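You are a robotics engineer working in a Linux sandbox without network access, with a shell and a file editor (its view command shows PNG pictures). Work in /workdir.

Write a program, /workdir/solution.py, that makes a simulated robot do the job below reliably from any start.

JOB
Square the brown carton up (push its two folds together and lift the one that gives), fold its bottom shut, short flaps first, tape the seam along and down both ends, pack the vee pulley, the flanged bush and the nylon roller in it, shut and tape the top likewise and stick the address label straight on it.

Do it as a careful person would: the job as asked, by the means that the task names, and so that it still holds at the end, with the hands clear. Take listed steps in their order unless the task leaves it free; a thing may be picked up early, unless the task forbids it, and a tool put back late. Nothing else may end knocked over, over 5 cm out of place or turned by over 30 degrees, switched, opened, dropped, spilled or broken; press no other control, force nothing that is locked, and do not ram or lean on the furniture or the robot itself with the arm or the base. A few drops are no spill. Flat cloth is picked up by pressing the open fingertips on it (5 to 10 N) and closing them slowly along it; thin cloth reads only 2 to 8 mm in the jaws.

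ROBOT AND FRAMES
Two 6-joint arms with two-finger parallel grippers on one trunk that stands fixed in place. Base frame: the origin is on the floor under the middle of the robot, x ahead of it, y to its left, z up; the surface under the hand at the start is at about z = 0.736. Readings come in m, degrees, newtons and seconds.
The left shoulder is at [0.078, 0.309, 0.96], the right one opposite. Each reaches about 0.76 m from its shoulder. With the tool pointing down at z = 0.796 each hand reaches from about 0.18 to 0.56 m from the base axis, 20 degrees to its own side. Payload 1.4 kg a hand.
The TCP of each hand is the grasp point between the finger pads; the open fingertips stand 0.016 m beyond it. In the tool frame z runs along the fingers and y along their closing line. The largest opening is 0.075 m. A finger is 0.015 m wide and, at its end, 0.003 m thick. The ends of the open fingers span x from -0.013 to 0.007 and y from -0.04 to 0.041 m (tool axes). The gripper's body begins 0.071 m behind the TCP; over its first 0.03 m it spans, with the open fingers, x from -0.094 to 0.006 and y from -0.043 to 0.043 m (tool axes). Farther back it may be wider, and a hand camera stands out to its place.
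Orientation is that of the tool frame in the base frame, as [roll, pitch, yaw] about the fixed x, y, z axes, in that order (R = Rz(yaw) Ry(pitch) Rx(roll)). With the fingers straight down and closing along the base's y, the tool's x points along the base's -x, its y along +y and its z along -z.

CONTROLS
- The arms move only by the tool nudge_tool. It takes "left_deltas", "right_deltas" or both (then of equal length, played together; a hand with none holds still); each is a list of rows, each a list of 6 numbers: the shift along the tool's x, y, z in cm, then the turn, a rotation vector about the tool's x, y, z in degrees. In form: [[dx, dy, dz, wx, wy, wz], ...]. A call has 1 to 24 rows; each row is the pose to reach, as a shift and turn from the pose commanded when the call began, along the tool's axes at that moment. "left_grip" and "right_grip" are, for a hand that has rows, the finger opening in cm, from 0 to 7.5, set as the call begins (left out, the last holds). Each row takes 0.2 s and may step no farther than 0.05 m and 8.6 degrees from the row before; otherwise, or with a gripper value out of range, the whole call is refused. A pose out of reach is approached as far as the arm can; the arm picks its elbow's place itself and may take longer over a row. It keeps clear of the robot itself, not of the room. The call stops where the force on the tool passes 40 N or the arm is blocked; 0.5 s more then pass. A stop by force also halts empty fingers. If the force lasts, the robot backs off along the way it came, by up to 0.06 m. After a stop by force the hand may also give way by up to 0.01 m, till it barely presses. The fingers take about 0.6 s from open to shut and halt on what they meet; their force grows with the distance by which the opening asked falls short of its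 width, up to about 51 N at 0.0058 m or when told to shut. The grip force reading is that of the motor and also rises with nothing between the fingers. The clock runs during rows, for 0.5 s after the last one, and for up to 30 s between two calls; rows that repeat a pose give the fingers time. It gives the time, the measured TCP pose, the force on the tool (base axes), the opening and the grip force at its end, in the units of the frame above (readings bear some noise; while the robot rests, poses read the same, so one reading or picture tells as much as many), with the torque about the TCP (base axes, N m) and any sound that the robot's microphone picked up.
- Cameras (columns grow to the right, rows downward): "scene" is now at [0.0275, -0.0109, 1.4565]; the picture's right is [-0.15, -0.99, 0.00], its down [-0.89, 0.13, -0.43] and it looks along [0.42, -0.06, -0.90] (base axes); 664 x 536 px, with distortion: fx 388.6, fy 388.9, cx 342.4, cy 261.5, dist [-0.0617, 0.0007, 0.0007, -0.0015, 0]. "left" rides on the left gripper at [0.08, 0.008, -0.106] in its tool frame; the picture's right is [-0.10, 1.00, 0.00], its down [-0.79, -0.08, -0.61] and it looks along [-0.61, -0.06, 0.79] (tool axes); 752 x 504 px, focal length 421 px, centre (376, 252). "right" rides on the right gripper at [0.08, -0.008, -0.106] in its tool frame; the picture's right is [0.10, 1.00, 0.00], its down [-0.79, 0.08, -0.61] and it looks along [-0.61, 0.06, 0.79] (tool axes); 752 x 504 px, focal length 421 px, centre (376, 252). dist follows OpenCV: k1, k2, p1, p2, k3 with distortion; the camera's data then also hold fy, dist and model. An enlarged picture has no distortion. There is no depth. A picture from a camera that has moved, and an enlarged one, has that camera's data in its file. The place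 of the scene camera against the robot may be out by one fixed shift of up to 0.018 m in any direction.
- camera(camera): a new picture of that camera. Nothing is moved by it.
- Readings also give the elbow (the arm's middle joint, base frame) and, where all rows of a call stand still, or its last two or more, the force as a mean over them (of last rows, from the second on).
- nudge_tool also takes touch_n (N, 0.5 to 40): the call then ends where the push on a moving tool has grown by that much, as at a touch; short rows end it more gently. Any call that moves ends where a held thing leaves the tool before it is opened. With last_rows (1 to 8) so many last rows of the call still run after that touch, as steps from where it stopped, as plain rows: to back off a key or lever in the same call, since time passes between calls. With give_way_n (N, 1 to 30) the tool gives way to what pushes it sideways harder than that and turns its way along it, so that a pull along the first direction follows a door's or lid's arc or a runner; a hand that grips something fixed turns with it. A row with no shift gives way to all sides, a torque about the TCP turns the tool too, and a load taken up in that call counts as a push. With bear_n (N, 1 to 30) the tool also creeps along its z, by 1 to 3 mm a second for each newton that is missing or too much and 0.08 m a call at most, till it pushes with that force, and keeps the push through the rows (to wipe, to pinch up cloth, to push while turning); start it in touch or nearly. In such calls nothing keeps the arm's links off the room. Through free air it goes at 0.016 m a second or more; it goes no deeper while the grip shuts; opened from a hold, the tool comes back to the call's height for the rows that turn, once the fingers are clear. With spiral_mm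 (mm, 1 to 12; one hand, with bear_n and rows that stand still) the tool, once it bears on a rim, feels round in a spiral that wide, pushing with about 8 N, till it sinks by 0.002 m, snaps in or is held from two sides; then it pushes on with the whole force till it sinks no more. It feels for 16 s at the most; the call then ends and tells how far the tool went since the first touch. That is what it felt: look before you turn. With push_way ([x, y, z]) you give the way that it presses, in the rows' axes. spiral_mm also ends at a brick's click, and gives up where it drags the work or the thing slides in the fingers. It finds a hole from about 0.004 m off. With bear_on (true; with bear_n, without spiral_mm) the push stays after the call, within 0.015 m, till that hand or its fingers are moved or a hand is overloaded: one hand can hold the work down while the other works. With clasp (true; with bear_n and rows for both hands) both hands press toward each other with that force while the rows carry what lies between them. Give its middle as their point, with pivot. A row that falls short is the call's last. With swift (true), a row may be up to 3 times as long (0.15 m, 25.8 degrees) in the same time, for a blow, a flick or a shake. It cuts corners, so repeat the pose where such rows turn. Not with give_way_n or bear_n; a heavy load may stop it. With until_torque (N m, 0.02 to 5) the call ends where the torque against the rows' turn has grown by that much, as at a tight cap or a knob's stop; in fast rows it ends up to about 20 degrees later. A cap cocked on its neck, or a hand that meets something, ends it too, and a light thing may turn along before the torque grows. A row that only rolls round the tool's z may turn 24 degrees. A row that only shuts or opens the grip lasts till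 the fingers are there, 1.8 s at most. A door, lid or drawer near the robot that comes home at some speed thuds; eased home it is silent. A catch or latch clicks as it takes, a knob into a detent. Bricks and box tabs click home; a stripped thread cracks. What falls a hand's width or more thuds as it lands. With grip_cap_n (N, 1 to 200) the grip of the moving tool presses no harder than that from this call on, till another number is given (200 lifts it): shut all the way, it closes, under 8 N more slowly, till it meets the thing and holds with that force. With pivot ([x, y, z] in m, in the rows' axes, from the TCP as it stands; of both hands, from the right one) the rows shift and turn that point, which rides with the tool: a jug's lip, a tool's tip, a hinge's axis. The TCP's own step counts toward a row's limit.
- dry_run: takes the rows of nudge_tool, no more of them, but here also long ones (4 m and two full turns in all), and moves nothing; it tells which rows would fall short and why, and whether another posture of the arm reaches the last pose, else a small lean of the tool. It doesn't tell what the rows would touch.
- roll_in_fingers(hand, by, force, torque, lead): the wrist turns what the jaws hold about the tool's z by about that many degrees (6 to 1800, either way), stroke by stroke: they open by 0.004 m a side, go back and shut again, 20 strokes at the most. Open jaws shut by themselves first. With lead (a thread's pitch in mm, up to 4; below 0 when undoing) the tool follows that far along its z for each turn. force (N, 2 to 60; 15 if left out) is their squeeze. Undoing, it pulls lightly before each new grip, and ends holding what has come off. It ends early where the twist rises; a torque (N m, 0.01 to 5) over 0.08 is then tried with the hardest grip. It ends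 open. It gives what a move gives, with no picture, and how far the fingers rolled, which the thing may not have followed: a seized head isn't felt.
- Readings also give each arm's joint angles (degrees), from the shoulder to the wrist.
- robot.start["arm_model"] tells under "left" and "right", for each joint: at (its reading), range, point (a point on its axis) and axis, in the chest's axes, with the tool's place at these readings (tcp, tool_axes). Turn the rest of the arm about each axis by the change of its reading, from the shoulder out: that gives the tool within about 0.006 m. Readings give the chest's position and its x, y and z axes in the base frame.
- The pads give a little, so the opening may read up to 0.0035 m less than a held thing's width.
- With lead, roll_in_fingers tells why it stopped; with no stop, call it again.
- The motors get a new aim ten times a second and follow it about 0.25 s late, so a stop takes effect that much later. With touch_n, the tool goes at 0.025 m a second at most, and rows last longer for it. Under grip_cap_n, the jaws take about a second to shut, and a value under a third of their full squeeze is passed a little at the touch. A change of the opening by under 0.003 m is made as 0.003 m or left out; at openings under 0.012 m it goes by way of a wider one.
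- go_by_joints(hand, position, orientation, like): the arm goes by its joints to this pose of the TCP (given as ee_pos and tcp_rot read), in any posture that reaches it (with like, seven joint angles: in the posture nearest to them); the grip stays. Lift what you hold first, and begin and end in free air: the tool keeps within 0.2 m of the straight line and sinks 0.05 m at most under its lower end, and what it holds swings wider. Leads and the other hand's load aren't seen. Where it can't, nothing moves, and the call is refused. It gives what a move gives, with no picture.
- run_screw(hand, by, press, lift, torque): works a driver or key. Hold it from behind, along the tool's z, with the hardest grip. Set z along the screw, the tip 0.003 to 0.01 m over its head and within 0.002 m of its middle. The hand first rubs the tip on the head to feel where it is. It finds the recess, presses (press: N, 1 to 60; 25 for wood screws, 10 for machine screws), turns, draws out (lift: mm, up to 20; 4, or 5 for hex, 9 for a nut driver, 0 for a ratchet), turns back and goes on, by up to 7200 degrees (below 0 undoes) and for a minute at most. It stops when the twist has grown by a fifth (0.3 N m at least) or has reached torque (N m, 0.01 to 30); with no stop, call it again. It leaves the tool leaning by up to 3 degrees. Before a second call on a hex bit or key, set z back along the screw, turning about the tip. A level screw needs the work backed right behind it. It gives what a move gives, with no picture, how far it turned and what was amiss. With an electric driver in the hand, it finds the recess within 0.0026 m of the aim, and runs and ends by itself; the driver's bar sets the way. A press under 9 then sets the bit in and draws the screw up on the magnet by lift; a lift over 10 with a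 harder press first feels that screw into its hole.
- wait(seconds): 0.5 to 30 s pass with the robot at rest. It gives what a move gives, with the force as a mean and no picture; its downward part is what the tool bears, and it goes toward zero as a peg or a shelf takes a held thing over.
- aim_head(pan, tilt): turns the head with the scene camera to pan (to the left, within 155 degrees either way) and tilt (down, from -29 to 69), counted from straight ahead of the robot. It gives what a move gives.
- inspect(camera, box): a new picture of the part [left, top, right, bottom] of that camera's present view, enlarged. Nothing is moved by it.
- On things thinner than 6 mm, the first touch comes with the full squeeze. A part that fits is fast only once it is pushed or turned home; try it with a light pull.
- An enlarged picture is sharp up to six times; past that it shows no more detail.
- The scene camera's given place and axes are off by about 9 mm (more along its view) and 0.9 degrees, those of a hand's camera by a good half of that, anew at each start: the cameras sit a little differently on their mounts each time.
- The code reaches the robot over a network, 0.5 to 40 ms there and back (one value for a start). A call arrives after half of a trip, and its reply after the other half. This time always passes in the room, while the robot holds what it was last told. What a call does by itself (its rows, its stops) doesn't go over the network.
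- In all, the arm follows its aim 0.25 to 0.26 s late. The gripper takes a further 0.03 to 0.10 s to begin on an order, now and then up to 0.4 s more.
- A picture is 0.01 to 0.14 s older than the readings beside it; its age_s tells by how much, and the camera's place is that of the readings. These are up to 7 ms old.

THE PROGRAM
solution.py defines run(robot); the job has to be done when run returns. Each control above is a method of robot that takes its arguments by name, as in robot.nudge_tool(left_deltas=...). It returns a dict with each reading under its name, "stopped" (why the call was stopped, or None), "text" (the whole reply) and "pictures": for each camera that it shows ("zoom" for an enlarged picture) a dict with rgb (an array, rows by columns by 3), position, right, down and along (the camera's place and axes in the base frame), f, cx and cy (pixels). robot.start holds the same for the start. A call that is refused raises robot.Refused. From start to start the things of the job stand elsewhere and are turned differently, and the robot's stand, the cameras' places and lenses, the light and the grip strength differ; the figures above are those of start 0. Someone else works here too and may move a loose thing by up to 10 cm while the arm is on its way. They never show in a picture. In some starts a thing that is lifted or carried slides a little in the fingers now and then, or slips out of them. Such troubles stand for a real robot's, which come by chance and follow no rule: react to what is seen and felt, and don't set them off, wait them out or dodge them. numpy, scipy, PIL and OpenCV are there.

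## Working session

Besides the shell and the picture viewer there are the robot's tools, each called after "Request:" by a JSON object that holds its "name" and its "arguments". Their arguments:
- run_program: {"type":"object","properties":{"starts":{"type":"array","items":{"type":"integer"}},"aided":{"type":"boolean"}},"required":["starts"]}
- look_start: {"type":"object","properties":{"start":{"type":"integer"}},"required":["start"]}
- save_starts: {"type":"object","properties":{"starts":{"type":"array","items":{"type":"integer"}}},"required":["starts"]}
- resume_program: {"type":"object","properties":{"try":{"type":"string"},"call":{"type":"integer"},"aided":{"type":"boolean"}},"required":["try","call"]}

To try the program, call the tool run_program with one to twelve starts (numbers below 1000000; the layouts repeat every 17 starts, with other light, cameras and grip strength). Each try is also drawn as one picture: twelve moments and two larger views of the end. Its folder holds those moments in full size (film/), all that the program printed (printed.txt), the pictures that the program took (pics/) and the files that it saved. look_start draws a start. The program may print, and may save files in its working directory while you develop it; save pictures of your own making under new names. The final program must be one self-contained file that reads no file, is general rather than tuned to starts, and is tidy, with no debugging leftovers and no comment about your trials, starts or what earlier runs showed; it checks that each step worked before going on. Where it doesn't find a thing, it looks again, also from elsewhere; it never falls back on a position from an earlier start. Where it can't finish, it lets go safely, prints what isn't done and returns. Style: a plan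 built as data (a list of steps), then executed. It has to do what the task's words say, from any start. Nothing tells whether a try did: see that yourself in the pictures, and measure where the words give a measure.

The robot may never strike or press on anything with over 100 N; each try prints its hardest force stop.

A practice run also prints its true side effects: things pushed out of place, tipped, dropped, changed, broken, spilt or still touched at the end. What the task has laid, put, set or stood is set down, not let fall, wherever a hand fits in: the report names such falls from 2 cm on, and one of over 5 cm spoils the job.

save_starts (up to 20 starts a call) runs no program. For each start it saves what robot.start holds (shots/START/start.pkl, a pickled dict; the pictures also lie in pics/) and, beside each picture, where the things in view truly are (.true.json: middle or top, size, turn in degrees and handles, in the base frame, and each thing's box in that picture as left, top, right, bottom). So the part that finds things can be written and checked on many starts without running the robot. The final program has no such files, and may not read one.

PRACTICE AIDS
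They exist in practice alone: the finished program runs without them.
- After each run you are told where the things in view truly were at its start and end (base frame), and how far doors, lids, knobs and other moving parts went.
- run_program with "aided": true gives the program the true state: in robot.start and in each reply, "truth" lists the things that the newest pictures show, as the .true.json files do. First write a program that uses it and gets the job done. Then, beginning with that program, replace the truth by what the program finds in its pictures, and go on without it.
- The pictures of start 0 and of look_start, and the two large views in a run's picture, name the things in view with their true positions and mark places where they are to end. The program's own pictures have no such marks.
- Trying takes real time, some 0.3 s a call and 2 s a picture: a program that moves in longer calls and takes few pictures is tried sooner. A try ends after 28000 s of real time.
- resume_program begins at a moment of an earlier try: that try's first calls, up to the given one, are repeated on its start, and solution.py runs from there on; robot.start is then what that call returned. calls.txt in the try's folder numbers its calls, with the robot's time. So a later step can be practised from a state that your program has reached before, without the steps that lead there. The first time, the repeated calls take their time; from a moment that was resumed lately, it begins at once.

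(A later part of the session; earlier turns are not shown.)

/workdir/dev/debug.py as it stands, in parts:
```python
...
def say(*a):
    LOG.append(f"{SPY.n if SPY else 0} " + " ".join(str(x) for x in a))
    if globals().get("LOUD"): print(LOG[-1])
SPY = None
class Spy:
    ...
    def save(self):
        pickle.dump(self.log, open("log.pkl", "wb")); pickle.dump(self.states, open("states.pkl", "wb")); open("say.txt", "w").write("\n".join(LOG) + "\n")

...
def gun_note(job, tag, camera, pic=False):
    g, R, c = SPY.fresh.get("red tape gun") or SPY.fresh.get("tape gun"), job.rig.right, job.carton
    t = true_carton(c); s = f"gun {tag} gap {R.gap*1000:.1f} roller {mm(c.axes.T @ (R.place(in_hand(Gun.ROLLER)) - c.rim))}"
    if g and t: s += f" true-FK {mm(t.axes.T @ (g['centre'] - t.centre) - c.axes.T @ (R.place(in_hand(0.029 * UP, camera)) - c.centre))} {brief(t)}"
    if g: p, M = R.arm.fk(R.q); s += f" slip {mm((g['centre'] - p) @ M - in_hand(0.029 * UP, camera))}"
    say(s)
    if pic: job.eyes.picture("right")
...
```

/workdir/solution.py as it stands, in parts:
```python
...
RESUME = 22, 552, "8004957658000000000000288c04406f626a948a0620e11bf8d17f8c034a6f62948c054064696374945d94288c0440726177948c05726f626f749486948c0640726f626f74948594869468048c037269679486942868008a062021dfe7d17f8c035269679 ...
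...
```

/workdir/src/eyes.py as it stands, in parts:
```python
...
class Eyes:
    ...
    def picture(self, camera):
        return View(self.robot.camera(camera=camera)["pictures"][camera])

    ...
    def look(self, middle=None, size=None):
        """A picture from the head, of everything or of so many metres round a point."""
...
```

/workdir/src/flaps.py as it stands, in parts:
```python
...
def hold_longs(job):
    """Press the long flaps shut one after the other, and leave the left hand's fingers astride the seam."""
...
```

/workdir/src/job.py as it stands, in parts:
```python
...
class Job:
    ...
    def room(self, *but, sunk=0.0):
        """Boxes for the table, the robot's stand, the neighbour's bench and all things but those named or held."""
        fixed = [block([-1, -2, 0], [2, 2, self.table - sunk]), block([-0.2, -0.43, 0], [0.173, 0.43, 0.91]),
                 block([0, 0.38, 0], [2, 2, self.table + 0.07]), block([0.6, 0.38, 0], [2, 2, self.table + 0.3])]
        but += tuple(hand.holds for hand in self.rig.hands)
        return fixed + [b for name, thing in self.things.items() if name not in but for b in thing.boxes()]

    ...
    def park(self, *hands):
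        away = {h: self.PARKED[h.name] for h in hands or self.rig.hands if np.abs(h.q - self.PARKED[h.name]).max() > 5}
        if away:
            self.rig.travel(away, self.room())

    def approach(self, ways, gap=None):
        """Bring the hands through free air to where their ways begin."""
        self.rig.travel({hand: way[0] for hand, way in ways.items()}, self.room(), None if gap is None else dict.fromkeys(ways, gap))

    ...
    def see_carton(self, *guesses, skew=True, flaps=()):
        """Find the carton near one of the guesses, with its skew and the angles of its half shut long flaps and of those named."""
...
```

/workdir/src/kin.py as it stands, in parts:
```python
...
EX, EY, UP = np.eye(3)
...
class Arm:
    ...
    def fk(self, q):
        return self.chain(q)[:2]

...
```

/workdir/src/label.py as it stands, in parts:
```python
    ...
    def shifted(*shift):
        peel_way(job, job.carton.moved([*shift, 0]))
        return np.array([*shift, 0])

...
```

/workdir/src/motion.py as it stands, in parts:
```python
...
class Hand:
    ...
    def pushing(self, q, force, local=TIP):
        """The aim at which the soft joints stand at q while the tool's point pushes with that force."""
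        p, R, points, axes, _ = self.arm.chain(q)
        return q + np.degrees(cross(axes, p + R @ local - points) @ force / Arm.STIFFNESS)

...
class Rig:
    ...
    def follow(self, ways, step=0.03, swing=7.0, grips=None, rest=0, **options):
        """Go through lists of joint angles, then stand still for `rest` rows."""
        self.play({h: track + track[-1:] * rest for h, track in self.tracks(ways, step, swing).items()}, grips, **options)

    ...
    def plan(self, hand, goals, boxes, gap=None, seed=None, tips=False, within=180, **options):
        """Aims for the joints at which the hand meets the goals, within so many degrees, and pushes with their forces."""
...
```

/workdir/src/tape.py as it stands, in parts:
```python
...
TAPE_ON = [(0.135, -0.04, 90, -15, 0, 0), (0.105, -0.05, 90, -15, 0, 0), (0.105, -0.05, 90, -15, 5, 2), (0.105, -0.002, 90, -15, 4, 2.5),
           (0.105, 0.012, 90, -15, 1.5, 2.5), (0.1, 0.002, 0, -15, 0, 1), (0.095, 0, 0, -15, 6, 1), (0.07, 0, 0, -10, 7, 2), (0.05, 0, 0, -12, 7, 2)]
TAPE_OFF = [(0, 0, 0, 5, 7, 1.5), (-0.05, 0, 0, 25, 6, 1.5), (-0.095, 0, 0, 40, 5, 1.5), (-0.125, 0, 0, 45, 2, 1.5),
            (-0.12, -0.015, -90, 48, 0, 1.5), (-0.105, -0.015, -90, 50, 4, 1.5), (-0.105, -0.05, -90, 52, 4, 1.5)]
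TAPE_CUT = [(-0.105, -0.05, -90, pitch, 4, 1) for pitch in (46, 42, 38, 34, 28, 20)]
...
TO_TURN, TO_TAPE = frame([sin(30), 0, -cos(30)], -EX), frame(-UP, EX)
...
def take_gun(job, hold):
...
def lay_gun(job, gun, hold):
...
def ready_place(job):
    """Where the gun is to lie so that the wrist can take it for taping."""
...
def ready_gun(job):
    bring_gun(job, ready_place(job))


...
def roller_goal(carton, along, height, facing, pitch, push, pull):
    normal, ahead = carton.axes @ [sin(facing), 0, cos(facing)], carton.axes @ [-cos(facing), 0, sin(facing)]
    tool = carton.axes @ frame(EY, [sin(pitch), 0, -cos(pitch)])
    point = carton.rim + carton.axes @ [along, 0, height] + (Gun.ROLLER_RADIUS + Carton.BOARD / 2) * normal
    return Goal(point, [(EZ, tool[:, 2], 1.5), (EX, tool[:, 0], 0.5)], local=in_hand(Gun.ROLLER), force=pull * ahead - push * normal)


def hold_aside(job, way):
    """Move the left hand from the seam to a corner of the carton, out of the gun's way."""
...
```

View /workdir/my/a.png

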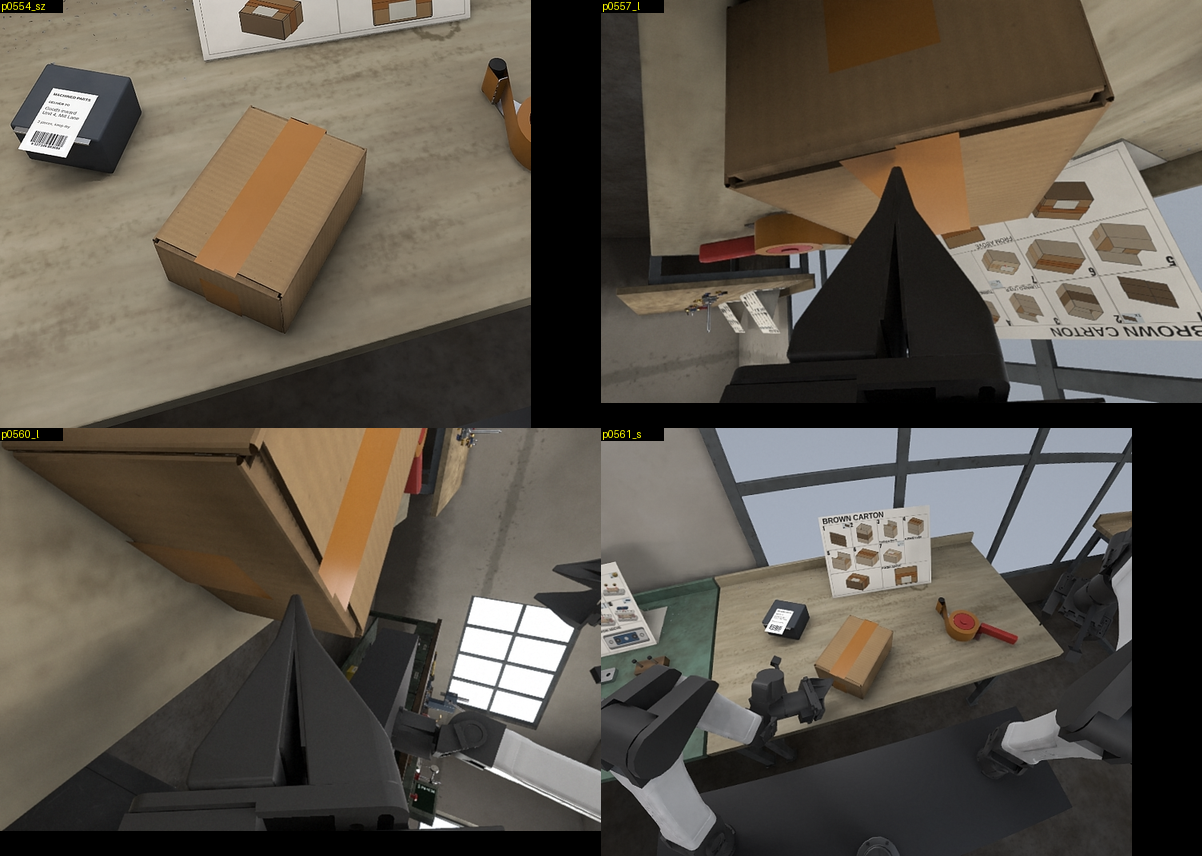

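```bash
cd /workdir; cat > dev/t_tape.py <<'EOF'
def run_gun(job):
    rig, (left, right) = job.rig, job.rig.hands
    ready_gun(job)
    hold_longs(job)
    carton = job.see_carton()
    take_gun(job, TO_TAPE)
    rig.follow({right: rig.shifted(right, 0.05 * UP, 0.13 * UP)}, step=0.02)
    goals = [roller_goal(carton, *stage) for stage in TAPE_ON + TAPE_OFF + TAPE_CUT]
    way = rig.plan(right, goals, job.room("carton"))
    job.approach({right: way})
    def snap():
        job.eyes.look(carton.rim - 0.11 * carton.u - 0.02 * UP, 0.25); job.eyes.picture("left")
    def roll(first, last):
        rig.follow({right: way[first:last], left: [left.pushing(held, -0.6 * g.force * [1, 1, 0]) for g in goals[first:last]]}, step=0.008, swing=3)
        gun_note(job, last, TO_TAPE)
        g = SPY.fresh.get("red tape gun")
        say("   pitch", np.degrees(np.arcsin(right.arm.fk(right.q)[1][:, 0] @ carton.u)).round(1), "F", (carton.axes.T @ right.force).round(1), g and {k: v for k, v in g.items() if k in ("yaw", "tilt", "turn")})
    held = left.aim
    roll(1, len(TAPE_ON))
    hold_aside(job, way[len(TAPE_ON):])
    held, rig.sounds = left.aim, []
    roll(len(TAPE_ON), len(TAPE_ON) + 2)
    for stage in range(len(TAPE_ON) + 2, len(way)):
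        if "snap" not in " ".join(rig.sounds):
            roll(stage, stage + 1); snap()
    rig.follow({right: rig.shifted(right, -0.02 * carton.u), left: [held]}, step=0.015); snap()
    rig.follow({right: rig.shifted(right, 0.1 * UP - 0.015 * carton.u), left: [held]}, step=0.015); snap()
    rig.follow({left: rig.shifted(left, 0.005 * UP, 0.05 * UP + 0.03 * carton.w)}, step=0.015); snap()
    job.park(left)
    lay_gun(job, ready_place(job), TO_TAPE)
    job.park()
ATTEMPTS = 1
UNTIL = RESUME[0] + 1
EOF
python3 dev/build.py 68_10:21 +t_tape; grep -n "def hold_longs" -A32 src/flaps.py
```

```text
resume 068_start10 call 501
169:def hold_longs(job):
170-    """Press the long flaps shut one after the other, and leave the left hand's fingers astride the seam."""
171-    rig, (left, right), carton = job.rig, job.rig.hands, job.carton
172-    arc = closing_arc(carton, BACK, -0.045)
173-    goals = [fingertip(point - 0.022 * carton.w, carton.u, 24, -carton.u, force, 0.6) for point, force in arc + [(arc[-1][0], -19 * UP)]]
174-    way = rig.plan(left, goals, job.room("carton"), gap=0.04)
175-    hold_front(job, [b for q in way[:2] for b in left.balls(q, 0.025)])
176-    job.approach({left: way}, 0.04)
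177-    rig.follow({left: way[1:-1]}, step=0.012)
178-    st(job, "both down", True)  #D
179-    rig.follow({left: way[-1:], right: rig.shifted(right, 0.005 * UP, 0.05 * (UP - carton.w + carton.u))}, step=0.012)
180-    job.carton = carton.folded(dict.fromkeys(range(4), 90))
181-    job.park(right)
182-    st(job, "shut", True)  #D
```

Request:
{"name": "resume_program", "arguments": {"try": "068_start10", "call": 501, "aided": true}}

```text
start 10: the program ran to its end; ended at 1140 s after 84 calls; force stops 0; side effects: none; picture: runs/070_start10/film.png
truly, at the start (base frame, m): brown carton middle [0.444, -0.143, 0.751], turned -64.0 degrees; vee pulley middle [0.631, -0.001, 0.763], turned 40.0 degrees; brown carton inside top [0.406, -0.161, 0.827], turned -64.0 degrees; flanged bush middle [0.31, 0.046, 0.764], turned 29.0 degrees; nylon roller middle [0.485, 0.077, 0.765], turned -112.0 degrees; address label middle [0.642, 0.157, 0.824], turned -117.0 degrees; brown carton left bottom flap middle [0.356, -0.151, 0.757], turned to 0.0 degrees (shut 90.0, open 0.0); brown carton front bottom flap middle [0.366, -0.18, 0.751], turned to 0.0 degrees (shut 90.0, open 0.0); brown carton left wall middle [0.431, -0.115, 0.757], turned to 2.0 degrees (shut 90.0, open 0.0); brown carton back bottom flap middle [0.431, -0.315, 0.76], turned to 0.0 degrees (shut 90.0, open 0.0); brown carton back wall middle [0.509, -0.277, 0.76], turned to 178.0 degrees (shut 90.0, open 0.0); top nut middle [0.416, 0.556, 0.756], turned 91.0 degrees; brown carton left top flap middle [0.505, -0.079, 0.757], turned to 0.0 degrees (shut 90.0, open 0.0); brown carton front top flap middle [0.521, -0.105, 0.751], turned to 0.0 degrees (shut 90.0, open 0.0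); die spring middle [0.522, 0.518, 0.774], turned -89.0 degrees; brown carton back top flap middle [0.587, -0.24, 0.76], turned to 0.0 degrees (shut 90.0, open 0.0)
truly, at the end (base frame, m): brown carton middle [0.397, -0.119, 0.799], turned 141.0 degrees; address label middle [0.642, 0.157, 0.824], turned -117.0 degrees; red tape gun middle [0.476, -0.497, 0.778], turned 47.0 degrees
truly, parts that move: brown carton left bottom flap turns from 90 (shut) to 0 (open) degrees: 0 at the start, -10.8 to 157.5 on the way, 89.7 at the end; brown carton front bottom flap turns from 90 (shut) to 0 (open) degrees: 0 at the start, -4 to 90.8 on the way, 90 at the end; brown carton left wall turns from 90 (shut) to 0 (open) degrees: 2 at the start, 2 to 133.5 on the way, 88.8 at the end; brown carton back bottom flap turns from 90 (shut) to 0 (open) degrees: 0 at the start, -15.5 to 90.6 on the way, 90 at the end; brown carton back wall turns from 90 (shut) to 0 (open) degrees: 178 at the start, 46.5 to 178 on the way, 91.2 at the end; brown carton left top flap turns from 90 (shut) to 0 (open) degrees: 0 at the start, -3.5 to 139.7 on the way, 90 at the end; brown carton front top flap turns from 90 (shut) to 0 (open) degrees: 0 at the start, -1.6 to 90.3 on the way, 90.3 at the end; brown carton back top flap turns from 90 (shut) to 0 (open) degrees: 0 at the start, -0.7 to 90.3 on the way, 90.3 at the end
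Could not tape the top: the tape does not run all the way.
```

```bash
cd /workdir; cut -c1-200 runs/070_start10/say.txt | tail -48; ls runs/070_start10 | grep png | tr '\n' ' '
```

```text
501 == 21 tape the top t=1016
503 see gun a=0.79 s=0.97 [ 0.476 -0.495  0.752] 46 err [-11  -5] -1.1
505 front down [ 0.444 -0.058  0.799] az=-39 nz=0 th=91 [90 90 38  0] gaps 30 0 lag [ 1 -2  0] [-15 -32 -37]
508 both down [ 0.444 -0.058  0.799] az=-39 nz=0 th=91 [90 90 87  0] gaps 40 0 lag [-26  -9 -36] [-15 -32 -37]
510 shut [ 0.444 -0.058  0.799] az=-39 nz=0 th=91 [90 90 88  0] gaps 40 0 lag [-55  -5 -62] [ 0 -2  1]
512 see carton a=0.98 s=0.71 [ 0.433 -0.062  0.802] az=-39 nz=0 th=92 [90 90 90 90] err [-11  -3   3] -0.1 th 0 fl [0 0 2 0]
514 see gun a=0.75 s=0.97 [ 0.476 -0.494  0.752] 45 err [-11  -4] -1.6
519 gun taken gap 21.8 roller [ 363 -173  -60] true-FK [ 0  0 -2] [ 0.444 -0.058  0.799] az=-39 nz=0 th=91 [90 90 88 90] slip [10  4  5]
523 ! nudge_tool stopped=None {'heard': 'rip, rip'}
524 ! nudge_tool stopped=None {'heard': 'rip, rip'}
524 gun 9 gap 21.8 roller [27 -9  8] true-FK [-8 -4  5] [ 0.444 -0.058  0.799] az=-39 nz=0 th=91 [90 90 90 90] slip [-2  2  6]
524    pitch -16.1 F [2.2 1.1 1.4] {'yaw': 150.0, 'tilt': 88}
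528 ! nudge_tool stopped=None {'heard': 'rip, rip, rip'}
529 ! nudge_tool stopped=None {'heard': 'rip, rip'}
529 gun 11 gap 21.8 roller [-65   1  11] true-FK [ -5 -11   2] [ 0.444 -0.058  0.799] az=-39 nz=0 th=91 [90 90 90 90] slip [ 1 -2 -1]
529    pitch 22.3 F [0.8 3.  1.4] {'yaw': -37.0, 'tilt': 90}
530 ! nudge_tool stopped=None {'heard': 'rip'}
530 gun 12 gap 21.8 roller [-118   -3   -4] true-FK [ -3 -14   2] [ 0.444 -0.058  0.799] az=-39 nz=0 th=91 [90 90 90 90] slip [ 2 -3 -4]
530    pitch 36.7 F [-1.  -0.5 -1.5] {'yaw': -38.0, 'tilt': 88}
533 gun 13 gap 21.8 roller [-143   -4   -4] true-FK [ -2 -14   2] [ 0.444 -0.058  0.799] az=-39 nz=0 th=91 [90 90 90 90] slip [ 3 -2 -5]
533    pitch 42.1 F [ 1.3 -2.3 -3.6] {'yaw': -39.0, 'tilt': 88}
536 gun 14 gap 21.8 roller [-138   -3  -24] true-FK [ -1 -13   4] [ 0.444 -0.058  0.799] az=-39 nz=0 th=91 [90 90 90 90] slip [ 4 -4 -4]
536    pitch 46.7 F [ 0.5 -0.5 -2.3] {'yaw': -40.0, 'tilt': 88}
539 gun 15 gap 21.8 roller [-116  -10  -21] true-FK [ -6 -13   3] [ 0.444 -0.058  0.799] az=-39 nz=0 th=91 [90 90 90 90] slip [ 1  0 -4]
539    pitch 49.9 F [-4.1 -1.  -3.3] {'yaw': -41.0, 'tilt': 88}
542 gun 16 gap 21.8 roller [-116   -5  -54] true-FK [ -6 -13   6] [ 0.444 -0.058  0.799] az=-39 nz=0 th=91 [90 90 90 90] slip [-1 -2 -4]
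542    pitch 49.8 F [-3.8 -1.5 -0.2] {'yaw': -41.0, 'tilt': 88}
545 gun 17 gap 21.8 roller [-115   -4  -54] true-FK [ -6 -13   4] [ 0.444 -0.058  0.799] az=-39 nz=0 th=91 [90 90 90 90] slip [ 0 -1 -4]
545    pitch 46.6 F [-3.7  2.2 -6.3] {'yaw': -40.0, 'tilt': 88}
548 gun 18 gap 21.8 roller [-115   -4  -53] true-FK [ -6 -13   4] [ 0.444 -0.058  0.799] az=-39 nz=0 th=91 [90 90 90 90] slip [-1 -1 -4]
548    pitch 42.9 F [-4.2  1.1 -6. ] {'yaw': -40.0, 'tilt': 88}
551 ! nudge_tool stopped=None {'heard': 'snap'}
551 gun 19 gap 21.8 roller [-115   -4  -52] true-FK [ -7 -13   4] [ 0.444 -0.058  0.799] az=-39 nz=0 th=91 [90 90 90 90] slip [-1  0 -4]
551    pitch 39.3 F [-4.8  1.9 -5.8] {'yaw': -40.0, 'tilt': 88}
567 gun laid gap 21.8 roller [ 362 -188  -71] true-FK [-1  3  1] [ 0.444 -0.058  0.799] az=-39 nz=0 th=91 [90 90 90 90] slip [13  4  2]
572 see carton a=0.97 s=0.99 [ 0.434 -0.063  0.802] az=-39 nz=0 th=92 [90 90 90 90]
574 tape [0.17 0.25 0.3  0.33 0.36 0.39 0.4  0.4  0.39 0.39] [0.26 0.26 0.26 0.26 0.26 0.64 0.64 0.65 0.64 0.65 0.66 0.27 0.26 0.26 0.26 0.27]
576 tape [0. 0. 0. 0.] [0.29 0.29 0.28 0.29 0.29 0.29 0.3  0.3  0.3  0.3  0.3  0.3  0.3  0.3  0.29 0.29]
579 tape [0.58 0.59 0.62 0.6 ] [0.3  0.3  0.3  0.3  0.3  0.31 0.93 0.91 0.9  0.9  0.88 0.89 0.63 0.31 0.29 0.29]
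580 at failure None gaps 0 75 lag [ 3  0 -5] [-3  0  0]
581 FAILED the tape does not run all the way <- tape_seam
film.png p0503_sz.png p0512_sz.png p0514_sz.png p0531_sz.png p0532_l.png p0534_sz.png p0535_l.png p0537_sz.png p0538_l.png p0540_sz.png p0541_l.png p0543_sz.png p0544_l.png p0546_sz.png p0547_l.png p0549_sz.png p0550_l.png p0552_sz.png p0553_l.png p0555_sz.png p0556_l.png p0558_sz.png p0559_l.png p0561_sz.png p0562_l.png p0572_sz.png p0574_sz.png p0576_sz.png p0579_r.png p0581_sz.png p0584_s.png 
```

```bash
cd /workdir; python3 dev/tile.py 70 4 0.55 531-562
```

```text
/workdir/runs/070_start10 22 (1652, 1764)
```

View /workdir/my/a.png

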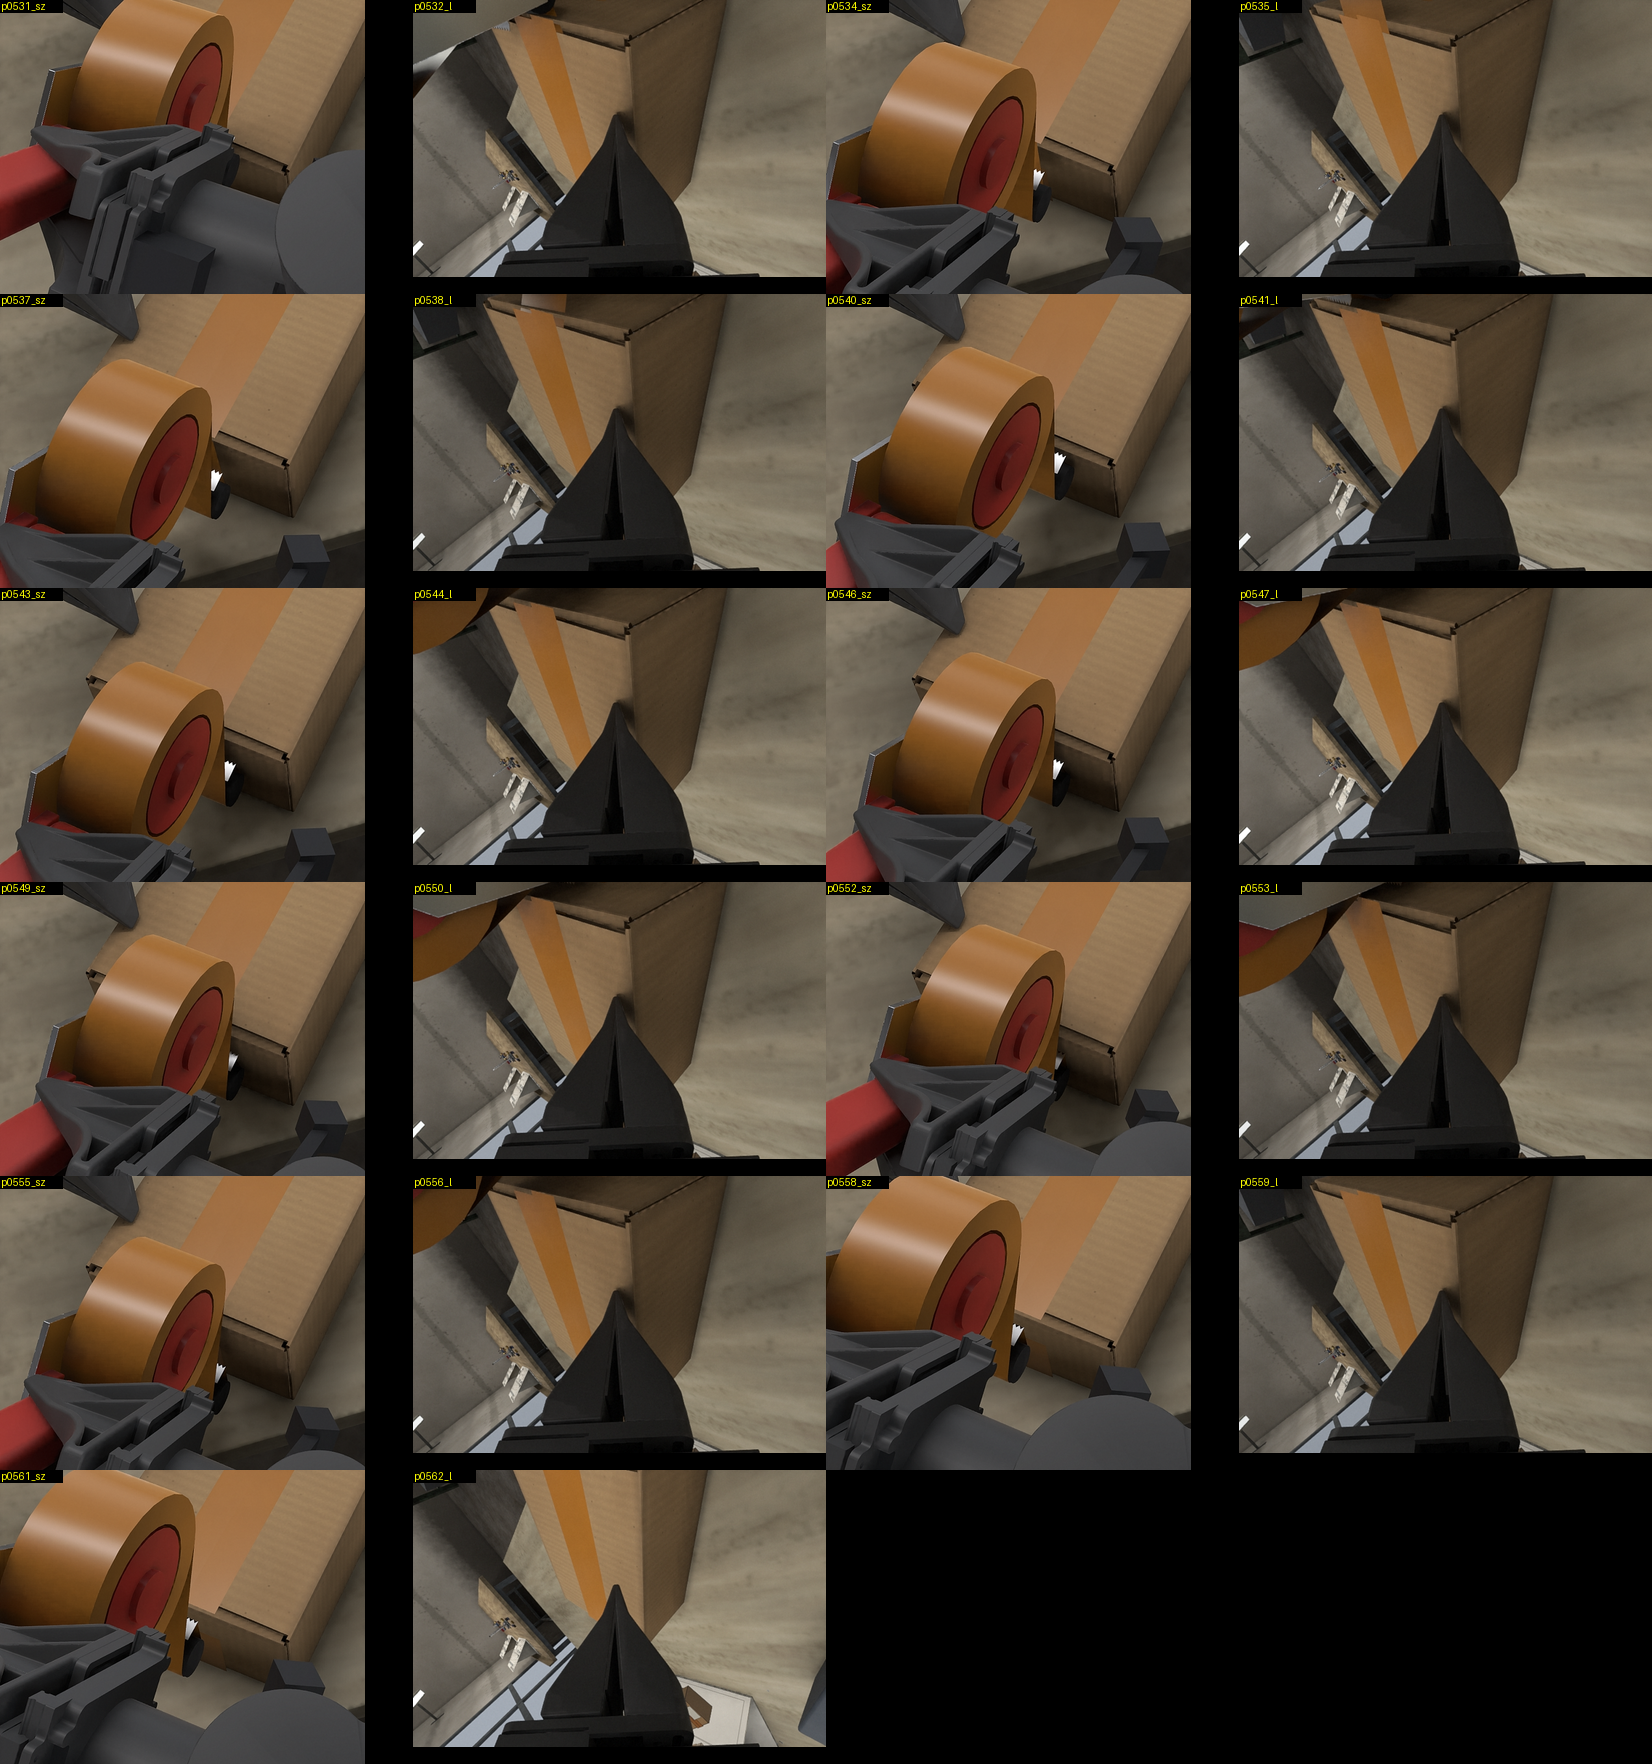

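```bash
cd /workdir; python3 - <<'EOF'
from PIL import Image, ImageDraw
import numpy as np
r='runs/070_start10/'
W=Image.new('RGB',(1600,1000))
for j,n in enumerate([534,537,540,543,549,552,555,558]):
    im=Image.open(r+f'p{n:04d}_sz.png').crop((300,200,540,440)).resize((400,400),Image.LANCZOS)
    im=Image.fromarray((255*(np.array(im)/255)**0.6).astype(np.uint8)); ImageDraw.Draw(im).text((2,2),str(n),fill='yellow')
    W.paste(im,((j%4)*400,(j//4)*400))
for j,n in enumerate([535,538,541,544]):
    im=Image.open(r+f'p{n:04d}_l.png').crop((120,0,380,130)).resize((400,200),Image.LANCZOS)
    im=Image.fromarray((255*(np.array(im)/255)**0.6).astype(np.uint8)); ImageDraw.Draw(im).text((2,2),str(n),fill='yellow')
    W.paste(im,(j*400,800))
W.save('my/a.png')
EOF
```

```text
(no output)
```

View /workdir/my/a.png

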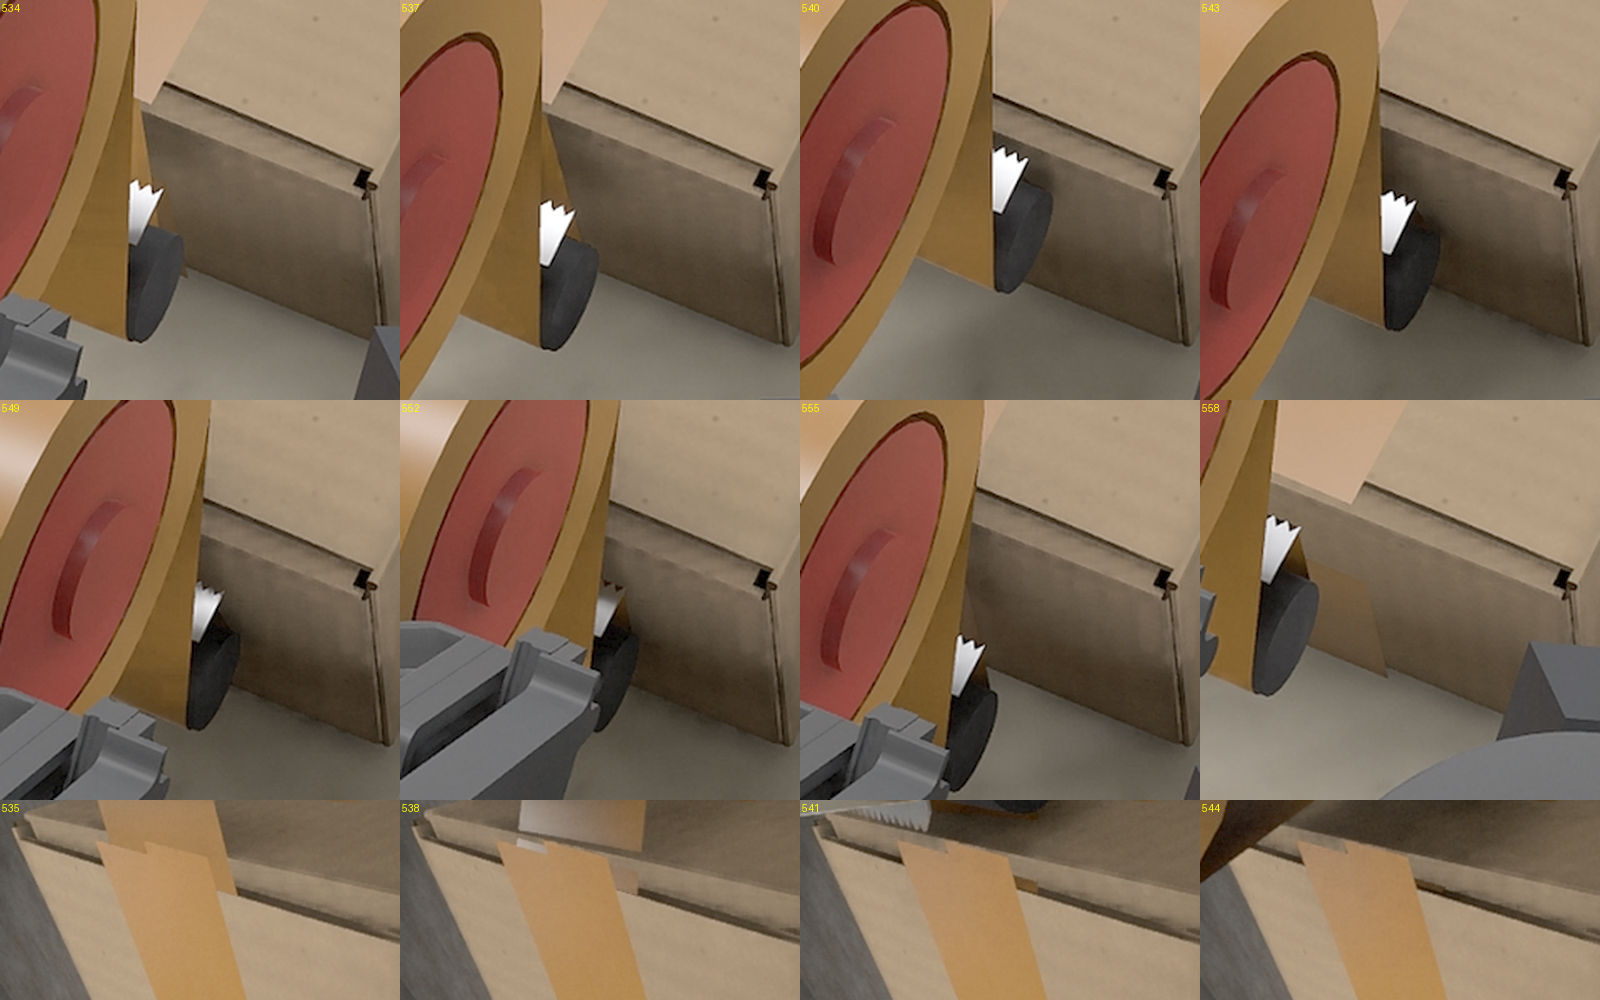

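```bash
cd /workdir; sed -i 's/^        job.eyes.look(carton.rim - 0.11/        if globals().get("SNAP"): job.eyes.look(carton.rim - 0.11/' dev/t_tape.py
cat > dev/t_a.py <<'EOF'
TAPE_OFF = [(0, 0, 0, 5, 7, 1.5), (-0.05, 0, 0, 25, 6, 1.5), (-0.095, 0, 0, 40, 5, 1.5), (-0.125, 0, 0, 45, 2, 1.5),
            (-0.12, -0.015, -90, 48, 0, 1.5), (-0.105, -0.015, -90, 50, 8, 1.5), (-0.105, -0.03, -90, 51, 8, 1.5), (-0.105, -0.05, -90, 52, 8, 1.5)]
EOF
python3 dev/build.py 68_10:21 +t_tape +t_a
```

```text
resume 068_start10 call 501
```

Request:
{"name": "resume_program", "arguments": {"try": "068_start10", "call": 501, "aided": true}}

```text
start 10: the program ran to its end; ended at 1140 s after 63 calls; force stops 0; side effects: none; picture: runs/071_start10/film.png
truly, at the start (base frame, m): brown carton middle [0.444, -0.143, 0.751], turned -64.0 degrees; vee pulley middle [0.631, -0.001, 0.763], turned 40.0 degrees; brown carton inside top [0.406, -0.161, 0.827], turned -64.0 degrees; flanged bush middle [0.31, 0.046, 0.764], turned 29.0 degrees; nylon roller middle [0.485, 0.077, 0.765], turned -112.0 degrees; address label middle [0.642, 0.157, 0.824], turned -117.0 degrees; brown carton left bottom flap middle [0.356, -0.151, 0.757], turned to 0.0 degrees (shut 90.0, open 0.0); brown carton front bottom flap middle [0.366, -0.18, 0.751], turned to 0.0 degrees (shut 90.0, open 0.0); brown carton left wall middle [0.431, -0.115, 0.757], turned to 2.0 degrees (shut 90.0, open 0.0); brown carton back bottom flap middle [0.431, -0.315, 0.76], turned to 0.0 degrees (shut 90.0, open 0.0); brown carton back wall middle [0.509, -0.277, 0.76], turned to 178.0 degrees (shut 90.0, open 0.0); top nut middle [0.416, 0.556, 0.756], turned 91.0 degrees; brown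 carton left top flap middle [0.505, -0.079, 0.757], turned to 0.0 degrees (shut 90.0, open 0.0); brown carton front top flap middle [0.521, -0.105, 0.751], turned to 0.0 degrees (shut 90.0, open 0.0); die spring middle [0.522, 0.518, 0.774], turned -89.0 degrees; brown carton back top flap middle [0.587, -0.24, 0.76], turned to 0.0 degrees (shut 90.0, open 0.0)
truly, at the end (base frame, m): brown carton middle [0.397, -0.119, 0.799], turned 141.0 degrees; address label middle [0.642, 0.157, 0.824], turned -117.0 degrees; top nut middle [0.416, 0.556, 0.756], turned 91.0 degrees; die spring middle [0.522, 0.518, 0.774], turned -89.0 degrees; red tape gun middle [0.474, -0.498, 0.778], turned 47.0 degrees; backing plate middle [0.509, 0.638, 0.759], turned -92.0 degrees; headed punch middle [0.611, 0.586, 0.786], turned -89.0 degrees; strip guide middle [0.388, 0.71, 0.754], turned -83.0 degrees; headed punch middle [0.609, 0.636, 0.786], turned -89.0 degrees; punch block middle [0.61, 0.611, 0.763], turned -89.0 degrees
truly, parts that move: brown carton left bottom flap turns from 90 (shut) to 0 (open) degrees: 0 at the start, 0 to 89.7 on the way, 89.7 at the end; brown carton front bottom flap turns from 90 (shut) to 0 (open) degrees: 0 at the start, 0 to 0 on the way, 0 at the end; brown carton left wall turns from 90 (shut) to 0 (open) degrees: 2 at the start, 2 to 88.8 on the way, 88.8 at the end; brown carton back bottom flap turns from 90 (shut) to 0 (open) degrees: 0 at the start, 0 to 90 on the way, 90 at the end; brown carton back wall turns from 90 (shut) to 0 (open) degrees: 178 at the start, 91.1 to 178 on the way, 91.2 at the end; brown carton left top flap turns from 90 (shut) to 0 (open) degrees: 0 at the start, 0 to 90 on the way, 90 at the end;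 brown carton front top flap turns from 90 (shut) to 0 (open) degrees: 0 at the start, 0 to 90.3 on the way, 90.3 at the end; brown carton back top flap turns from 90 (shut) to 0 (open) degrees: 0 at the start, 0 to 90.3 on the way, 90.3 at the end
Could not tape the top: the tape does not run all the way.
```

```bash
cd /workdir; cut -c1-170 runs/071_start10/say.txt | tail -n +9
```

```text
523 ! nudge_tool stopped=None {'heard': 'rip, rip'}
524 ! nudge_tool stopped=None {'heard': 'rip, rip'}
524 gun 9 gap 21.8 roller [ 26 -10   7] true-FK [-6 -5  6] [ 0.444 -0.059  0.799] az=-39 nz=0 th=91 [90 90 90 90] slip [-4  1  4]
524    pitch -16.3 F [2.6 1.3 3.3] {'yaw': 149.0, 'tilt': 88}
528 ! nudge_tool stopped=None {'heard': 'rip, rip, rip'}
529 ! nudge_tool stopped=None {'heard': 'rip, rip'}
529 gun 11 gap 21.8 roller [-64   0  11] true-FK [ -6 -12   3] [ 0.444 -0.059  0.799] az=-39 nz=0 th=91 [90 90 90 90] slip [ 0 -1 -3]
529    pitch 22.5 F [ 0.1  2.4 -0.8] {'yaw': -37.0, 'tilt': 90}
530 ! nudge_tool stopped=None {'heard': 'rip'}
530 gun 12 gap 21.8 roller [-117   -5   -4] true-FK [ -4 -15   2] [ 0.444 -0.059  0.799] az=-39 nz=0 th=91 [90 90 90 90] slip [ 2 -2 -5]
530    pitch 36.4 F [ 0.3 -0.7 -0. ] {'yaw': -38.0, 'tilt': 88}
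531 gun 13 gap 21.8 roller [-142   -3   -3] true-FK [ -3 -16   2] [ 0.444 -0.059  0.799] az=-39 nz=0 th=91 [90 90 90 90] slip [ 3 -2 -6]
531    pitch 42.1 F [ 0.4 -0.7 -4.4] {'yaw': -39.0, 'tilt': 88}
532 gun 14 gap 21.8 roller [-136   -4  -23] true-FK [ -2 -15   3] [ 0.444 -0.059  0.799] az=-39 nz=0 th=91 [90 90 90 90] slip [ 3 -4 -6]
532    pitch 47.1 F [ 0.8  0.3 -1.9] {'yaw': -40.0, 'tilt': 88}
533 gun 15 gap 21.8 roller [-112  -13  -21] true-FK [ -8 -14   4] [ 0.444 -0.059  0.799] az=-39 nz=0 th=91 [90 90 90 90] slip [-2  0 -5]
533    pitch 51.1 F [-7.7 -1.2 -2.5] {'yaw': -42.0, 'tilt': 87}
534 gun 16 gap 21.8 roller [-113   -8  -31] true-FK [ -8 -15   4] [ 0.444 -0.058  0.799] az=-39 nz=0 th=91 [90 90 90 90] slip [-2 -1 -6]
534    pitch 51.4 F [-6.6 -0.6 -0.5] {'yaw': -41.0, 'tilt': 89}
535 gun 17 gap 21.8 roller [-112   -5  -46] true-FK [ -8 -15   5] [ 0.444 -0.058  0.799] az=-39 nz=0 th=91 [90 90 90 90] slip [-3 -1 -5]
535    pitch 51.3 F [-8.9 -1.  -2.6] {'yaw': -40.0, 'tilt': 88}
536 gun 18 gap 21.8 roller [-112   -2  -48] true-FK [ -7 -16   4] [ 0.444 -0.059  0.799] az=-39 nz=0 th=91 [90 90 90 90] slip [-1 -1 -6]
536    pitch 47.0 F [-3.1  1.8 -6.4] {'yaw': -40.0, 'tilt': 89}
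537 gun 19 gap 21.8 roller [-113   -3  -51] true-FK [ -6 -16   4] [ 0.444 -0.058  0.799] az=-39 nz=0 th=91 [90 90 90 90] slip [-1 -1 -6]
537    pitch 43.2 F [-4.1  2.5 -6.3] {'yaw': -41.0, 'tilt': 89}
538 ! nudge_tool stopped=None {'heard': 'snap'}
538 gun 20 gap 21.8 roller [-113   -4  -50] true-FK [ -8 -15   3] [ 0.444 -0.059  0.799] az=-39 nz=0 th=91 [90 90 90 90] slip [-1  0 -5]
538    pitch 39.2 F [-3.2  1.1 -2.3] {'yaw': -41.0, 'tilt': 88}
546 gun laid gap 21.8 roller [ 361 -189  -74] true-FK [-1  2  2] [ 0.444 -0.058  0.799] az=-39 nz=0 th=91 [90 90 90 90] slip [12  4  1]
551 see carton a=0.97 s=0.98 [ 0.434 -0.063  0.802] az=-39 nz=0 th=92 [90 90 90 90]
553 tape [0.17 0.25 0.29 0.33 0.36 0.39 0.4  0.4  0.39 0.39] [0.26 0.26 0.26 0.26 0.26 0.64 0.65 0.65 0.64 0.65 0.66 0.27 0.26 0.26 0.26 0.26]
555 tape [-0. -0. -0.  0.] [0.28 0.29 0.29 0.29 0.29 0.3  0.29 0.3  0.3  0.3  0.3  0.3  0.3  0.3  0.3  0.3 ]
558 tape [0.59 0.6  0.61 0.61] [0.3  0.3  0.31 0.31 0.31 0.31 0.94 0.91 0.92 0.91 0.89 0.87 0.53 0.3  0.29 0.28]
559 at failure None gaps 0 75 lag [ 0 -2 -7] [ 1 -2  2]
560 FAILED the tape does not run all the way <- tape_seam
```

```bash
cd /workdir; cat > dev/t_a.py <<'EOF'
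TAPE_OFF = [(0, 0, 0, 5, 7, 1.5), (-0.05, 0, 0, 25, 6, 1.5), (-0.095, 0, 0, 45, 5, 1.5), (-0.125, 0, 0, 55, 2, 1.5),
            (-0.12, -0.015, -90, 62, 0, 1.5), (-0.105, -0.015, -90, 62, 4, 1.5), (-0.105, -0.03, -90, 62, 4, 1.5), (-0.105, -0.05, -90, 62, 4, 1.5)]
EOF
python3 dev/build.py 68_10:21 +t_tape +t_a
```

```text
resume 068_start10 call 501
```

Request:
{"name": "resume_program", "arguments": {"try": "068_start10", "call": 501, "aided": true}}

```text
start 10: the program ran to its end; ended at 1088 s after 38 calls; force stops 0; side effects: none; picture: runs/072_start10/film.png
truly, at the start (base frame, m): brown carton middle [0.444, -0.143, 0.751], turned -64.0 degrees; vee pulley middle [0.631, -0.001, 0.763], turned 40.0 degrees; brown carton inside top [0.406, -0.161, 0.827], turned -64.0 degrees; flanged bush middle [0.31, 0.046, 0.764], turned 29.0 degrees; nylon roller middle [0.485, 0.077, 0.765], turned -112.0 degrees; address label middle [0.642, 0.157, 0.824], turned -117.0 degrees; brown carton left bottom flap middle [0.356, -0.151, 0.757], turned to 0.0 degrees (shut 90.0, open 0.0); brown carton front bottom flap middle [0.366, -0.18, 0.751], turned to 0.0 degrees (shut 90.0, open 0.0); brown carton left wall middle [0.431, -0.115, 0.757], turned to 2.0 degrees (shut 90.0, open 0.0); brown carton back bottom flap middle [0.431, -0.315, 0.76], turned to 0.0 degrees (shut 90.0, open 0.0); brown carton back wall middle [0.509, -0.277, 0.76], turned to 178.0 degrees (shut 90.0, open 0.0); top nut middle [0.416, 0.556, 0.756], turned 91.0 degrees; brown carton left top flap middle [0.505, -0.079, 0.757], turned to 0.0 degrees (shut 90.0, open 0.0); brown carton front top flap middle [0.521, -0.105, 0.751], turned to 0.0 degrees (shut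 90.0, open 0.0); die spring middle [0.522, 0.518, 0.774], turned -89.0 degrees; brown carton back top flap middle [0.587, -0.24, 0.76], turned to 0.0 degrees (shut 90.0, open 0.0)
truly, at the end (base frame, m): brown carton middle [0.396, -0.119, 0.799], turned 141.0 degrees; address label middle [0.642, 0.157, 0.824], turned -117.0 degrees; top nut middle [0.416, 0.556, 0.756], turned 91.0 degrees; die spring middle [0.522, 0.518, 0.774], turned -89.0 degrees; red tape gun middle [0.486, -0.494, 0.778], turned 46.0 degrees; backing plate middle [0.509, 0.638, 0.759], turned -92.0 degrees; strip guide middle [0.388, 0.71, 0.754], turned -83.0 degrees; headed punch middle [0.611, 0.586, 0.786], turned -89.0 degrees; headed punch middle [0.609, 0.636, 0.786], turned -89.0 degrees; punch block middle [0.61, 0.611, 0.763], turned -89.0 degrees
truly, parts that move: brown carton left bottom flap turns from 90 (shut) to 0 (open) degrees: 0 at the start, 0 to 89.7 on the way, 89.7 at the end; brown carton front bottom flap turns from 90 (shut) to 0 (open) degrees: 0 at the start, 0 to 0 on the way, 0 at the end; brown carton left wall turns from 90 (shut) to 0 (open) degrees: 2 at the start, 2 to 88.8 on the way, 88.8 at the end; brown carton back bottom flap turns from 90 (shut) to 0 (open) degrees: 0 at the start, 0 to 90 on the way, 90 at the end; brown carton back wall turns from 90 (shut) to 0 (open) degrees: 178 at the start, 91.1 to 178 on the way, 91.2 at the end; brown carton left top flap turns from 90 (shut) to 0 (open) degrees: 0 at the start, 0 to 90 on the way, 88 at the end; brown carton front top flap turns from 90 (shut) to 0 (open) degrees: 0 at the start, 0 to 90.3 on the way, 53.2 at the end; brown carton back top flap turns from 90 (shut) to 0 (open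) degrees: 0 at the start, 0 to 88.7 on the way, 52.1 at the end
Could not tape the top: an arm has not arrived.
```

```bash
cd /workdir; cut -c1-70 runs/072_start10/say.txt | tail -n +9
```

```text
523 at failure [ 0.444 -0.059  0.799] az=-39 nz=0 th=91 [90 90 89 90] 
524 FAILED an arm has not arrived <- tape_seam run_gun approach travel
532 gun laid gap 21.8 roller [ 370 -178  -71] true-FK [-1  0  0] [ 0.4
```

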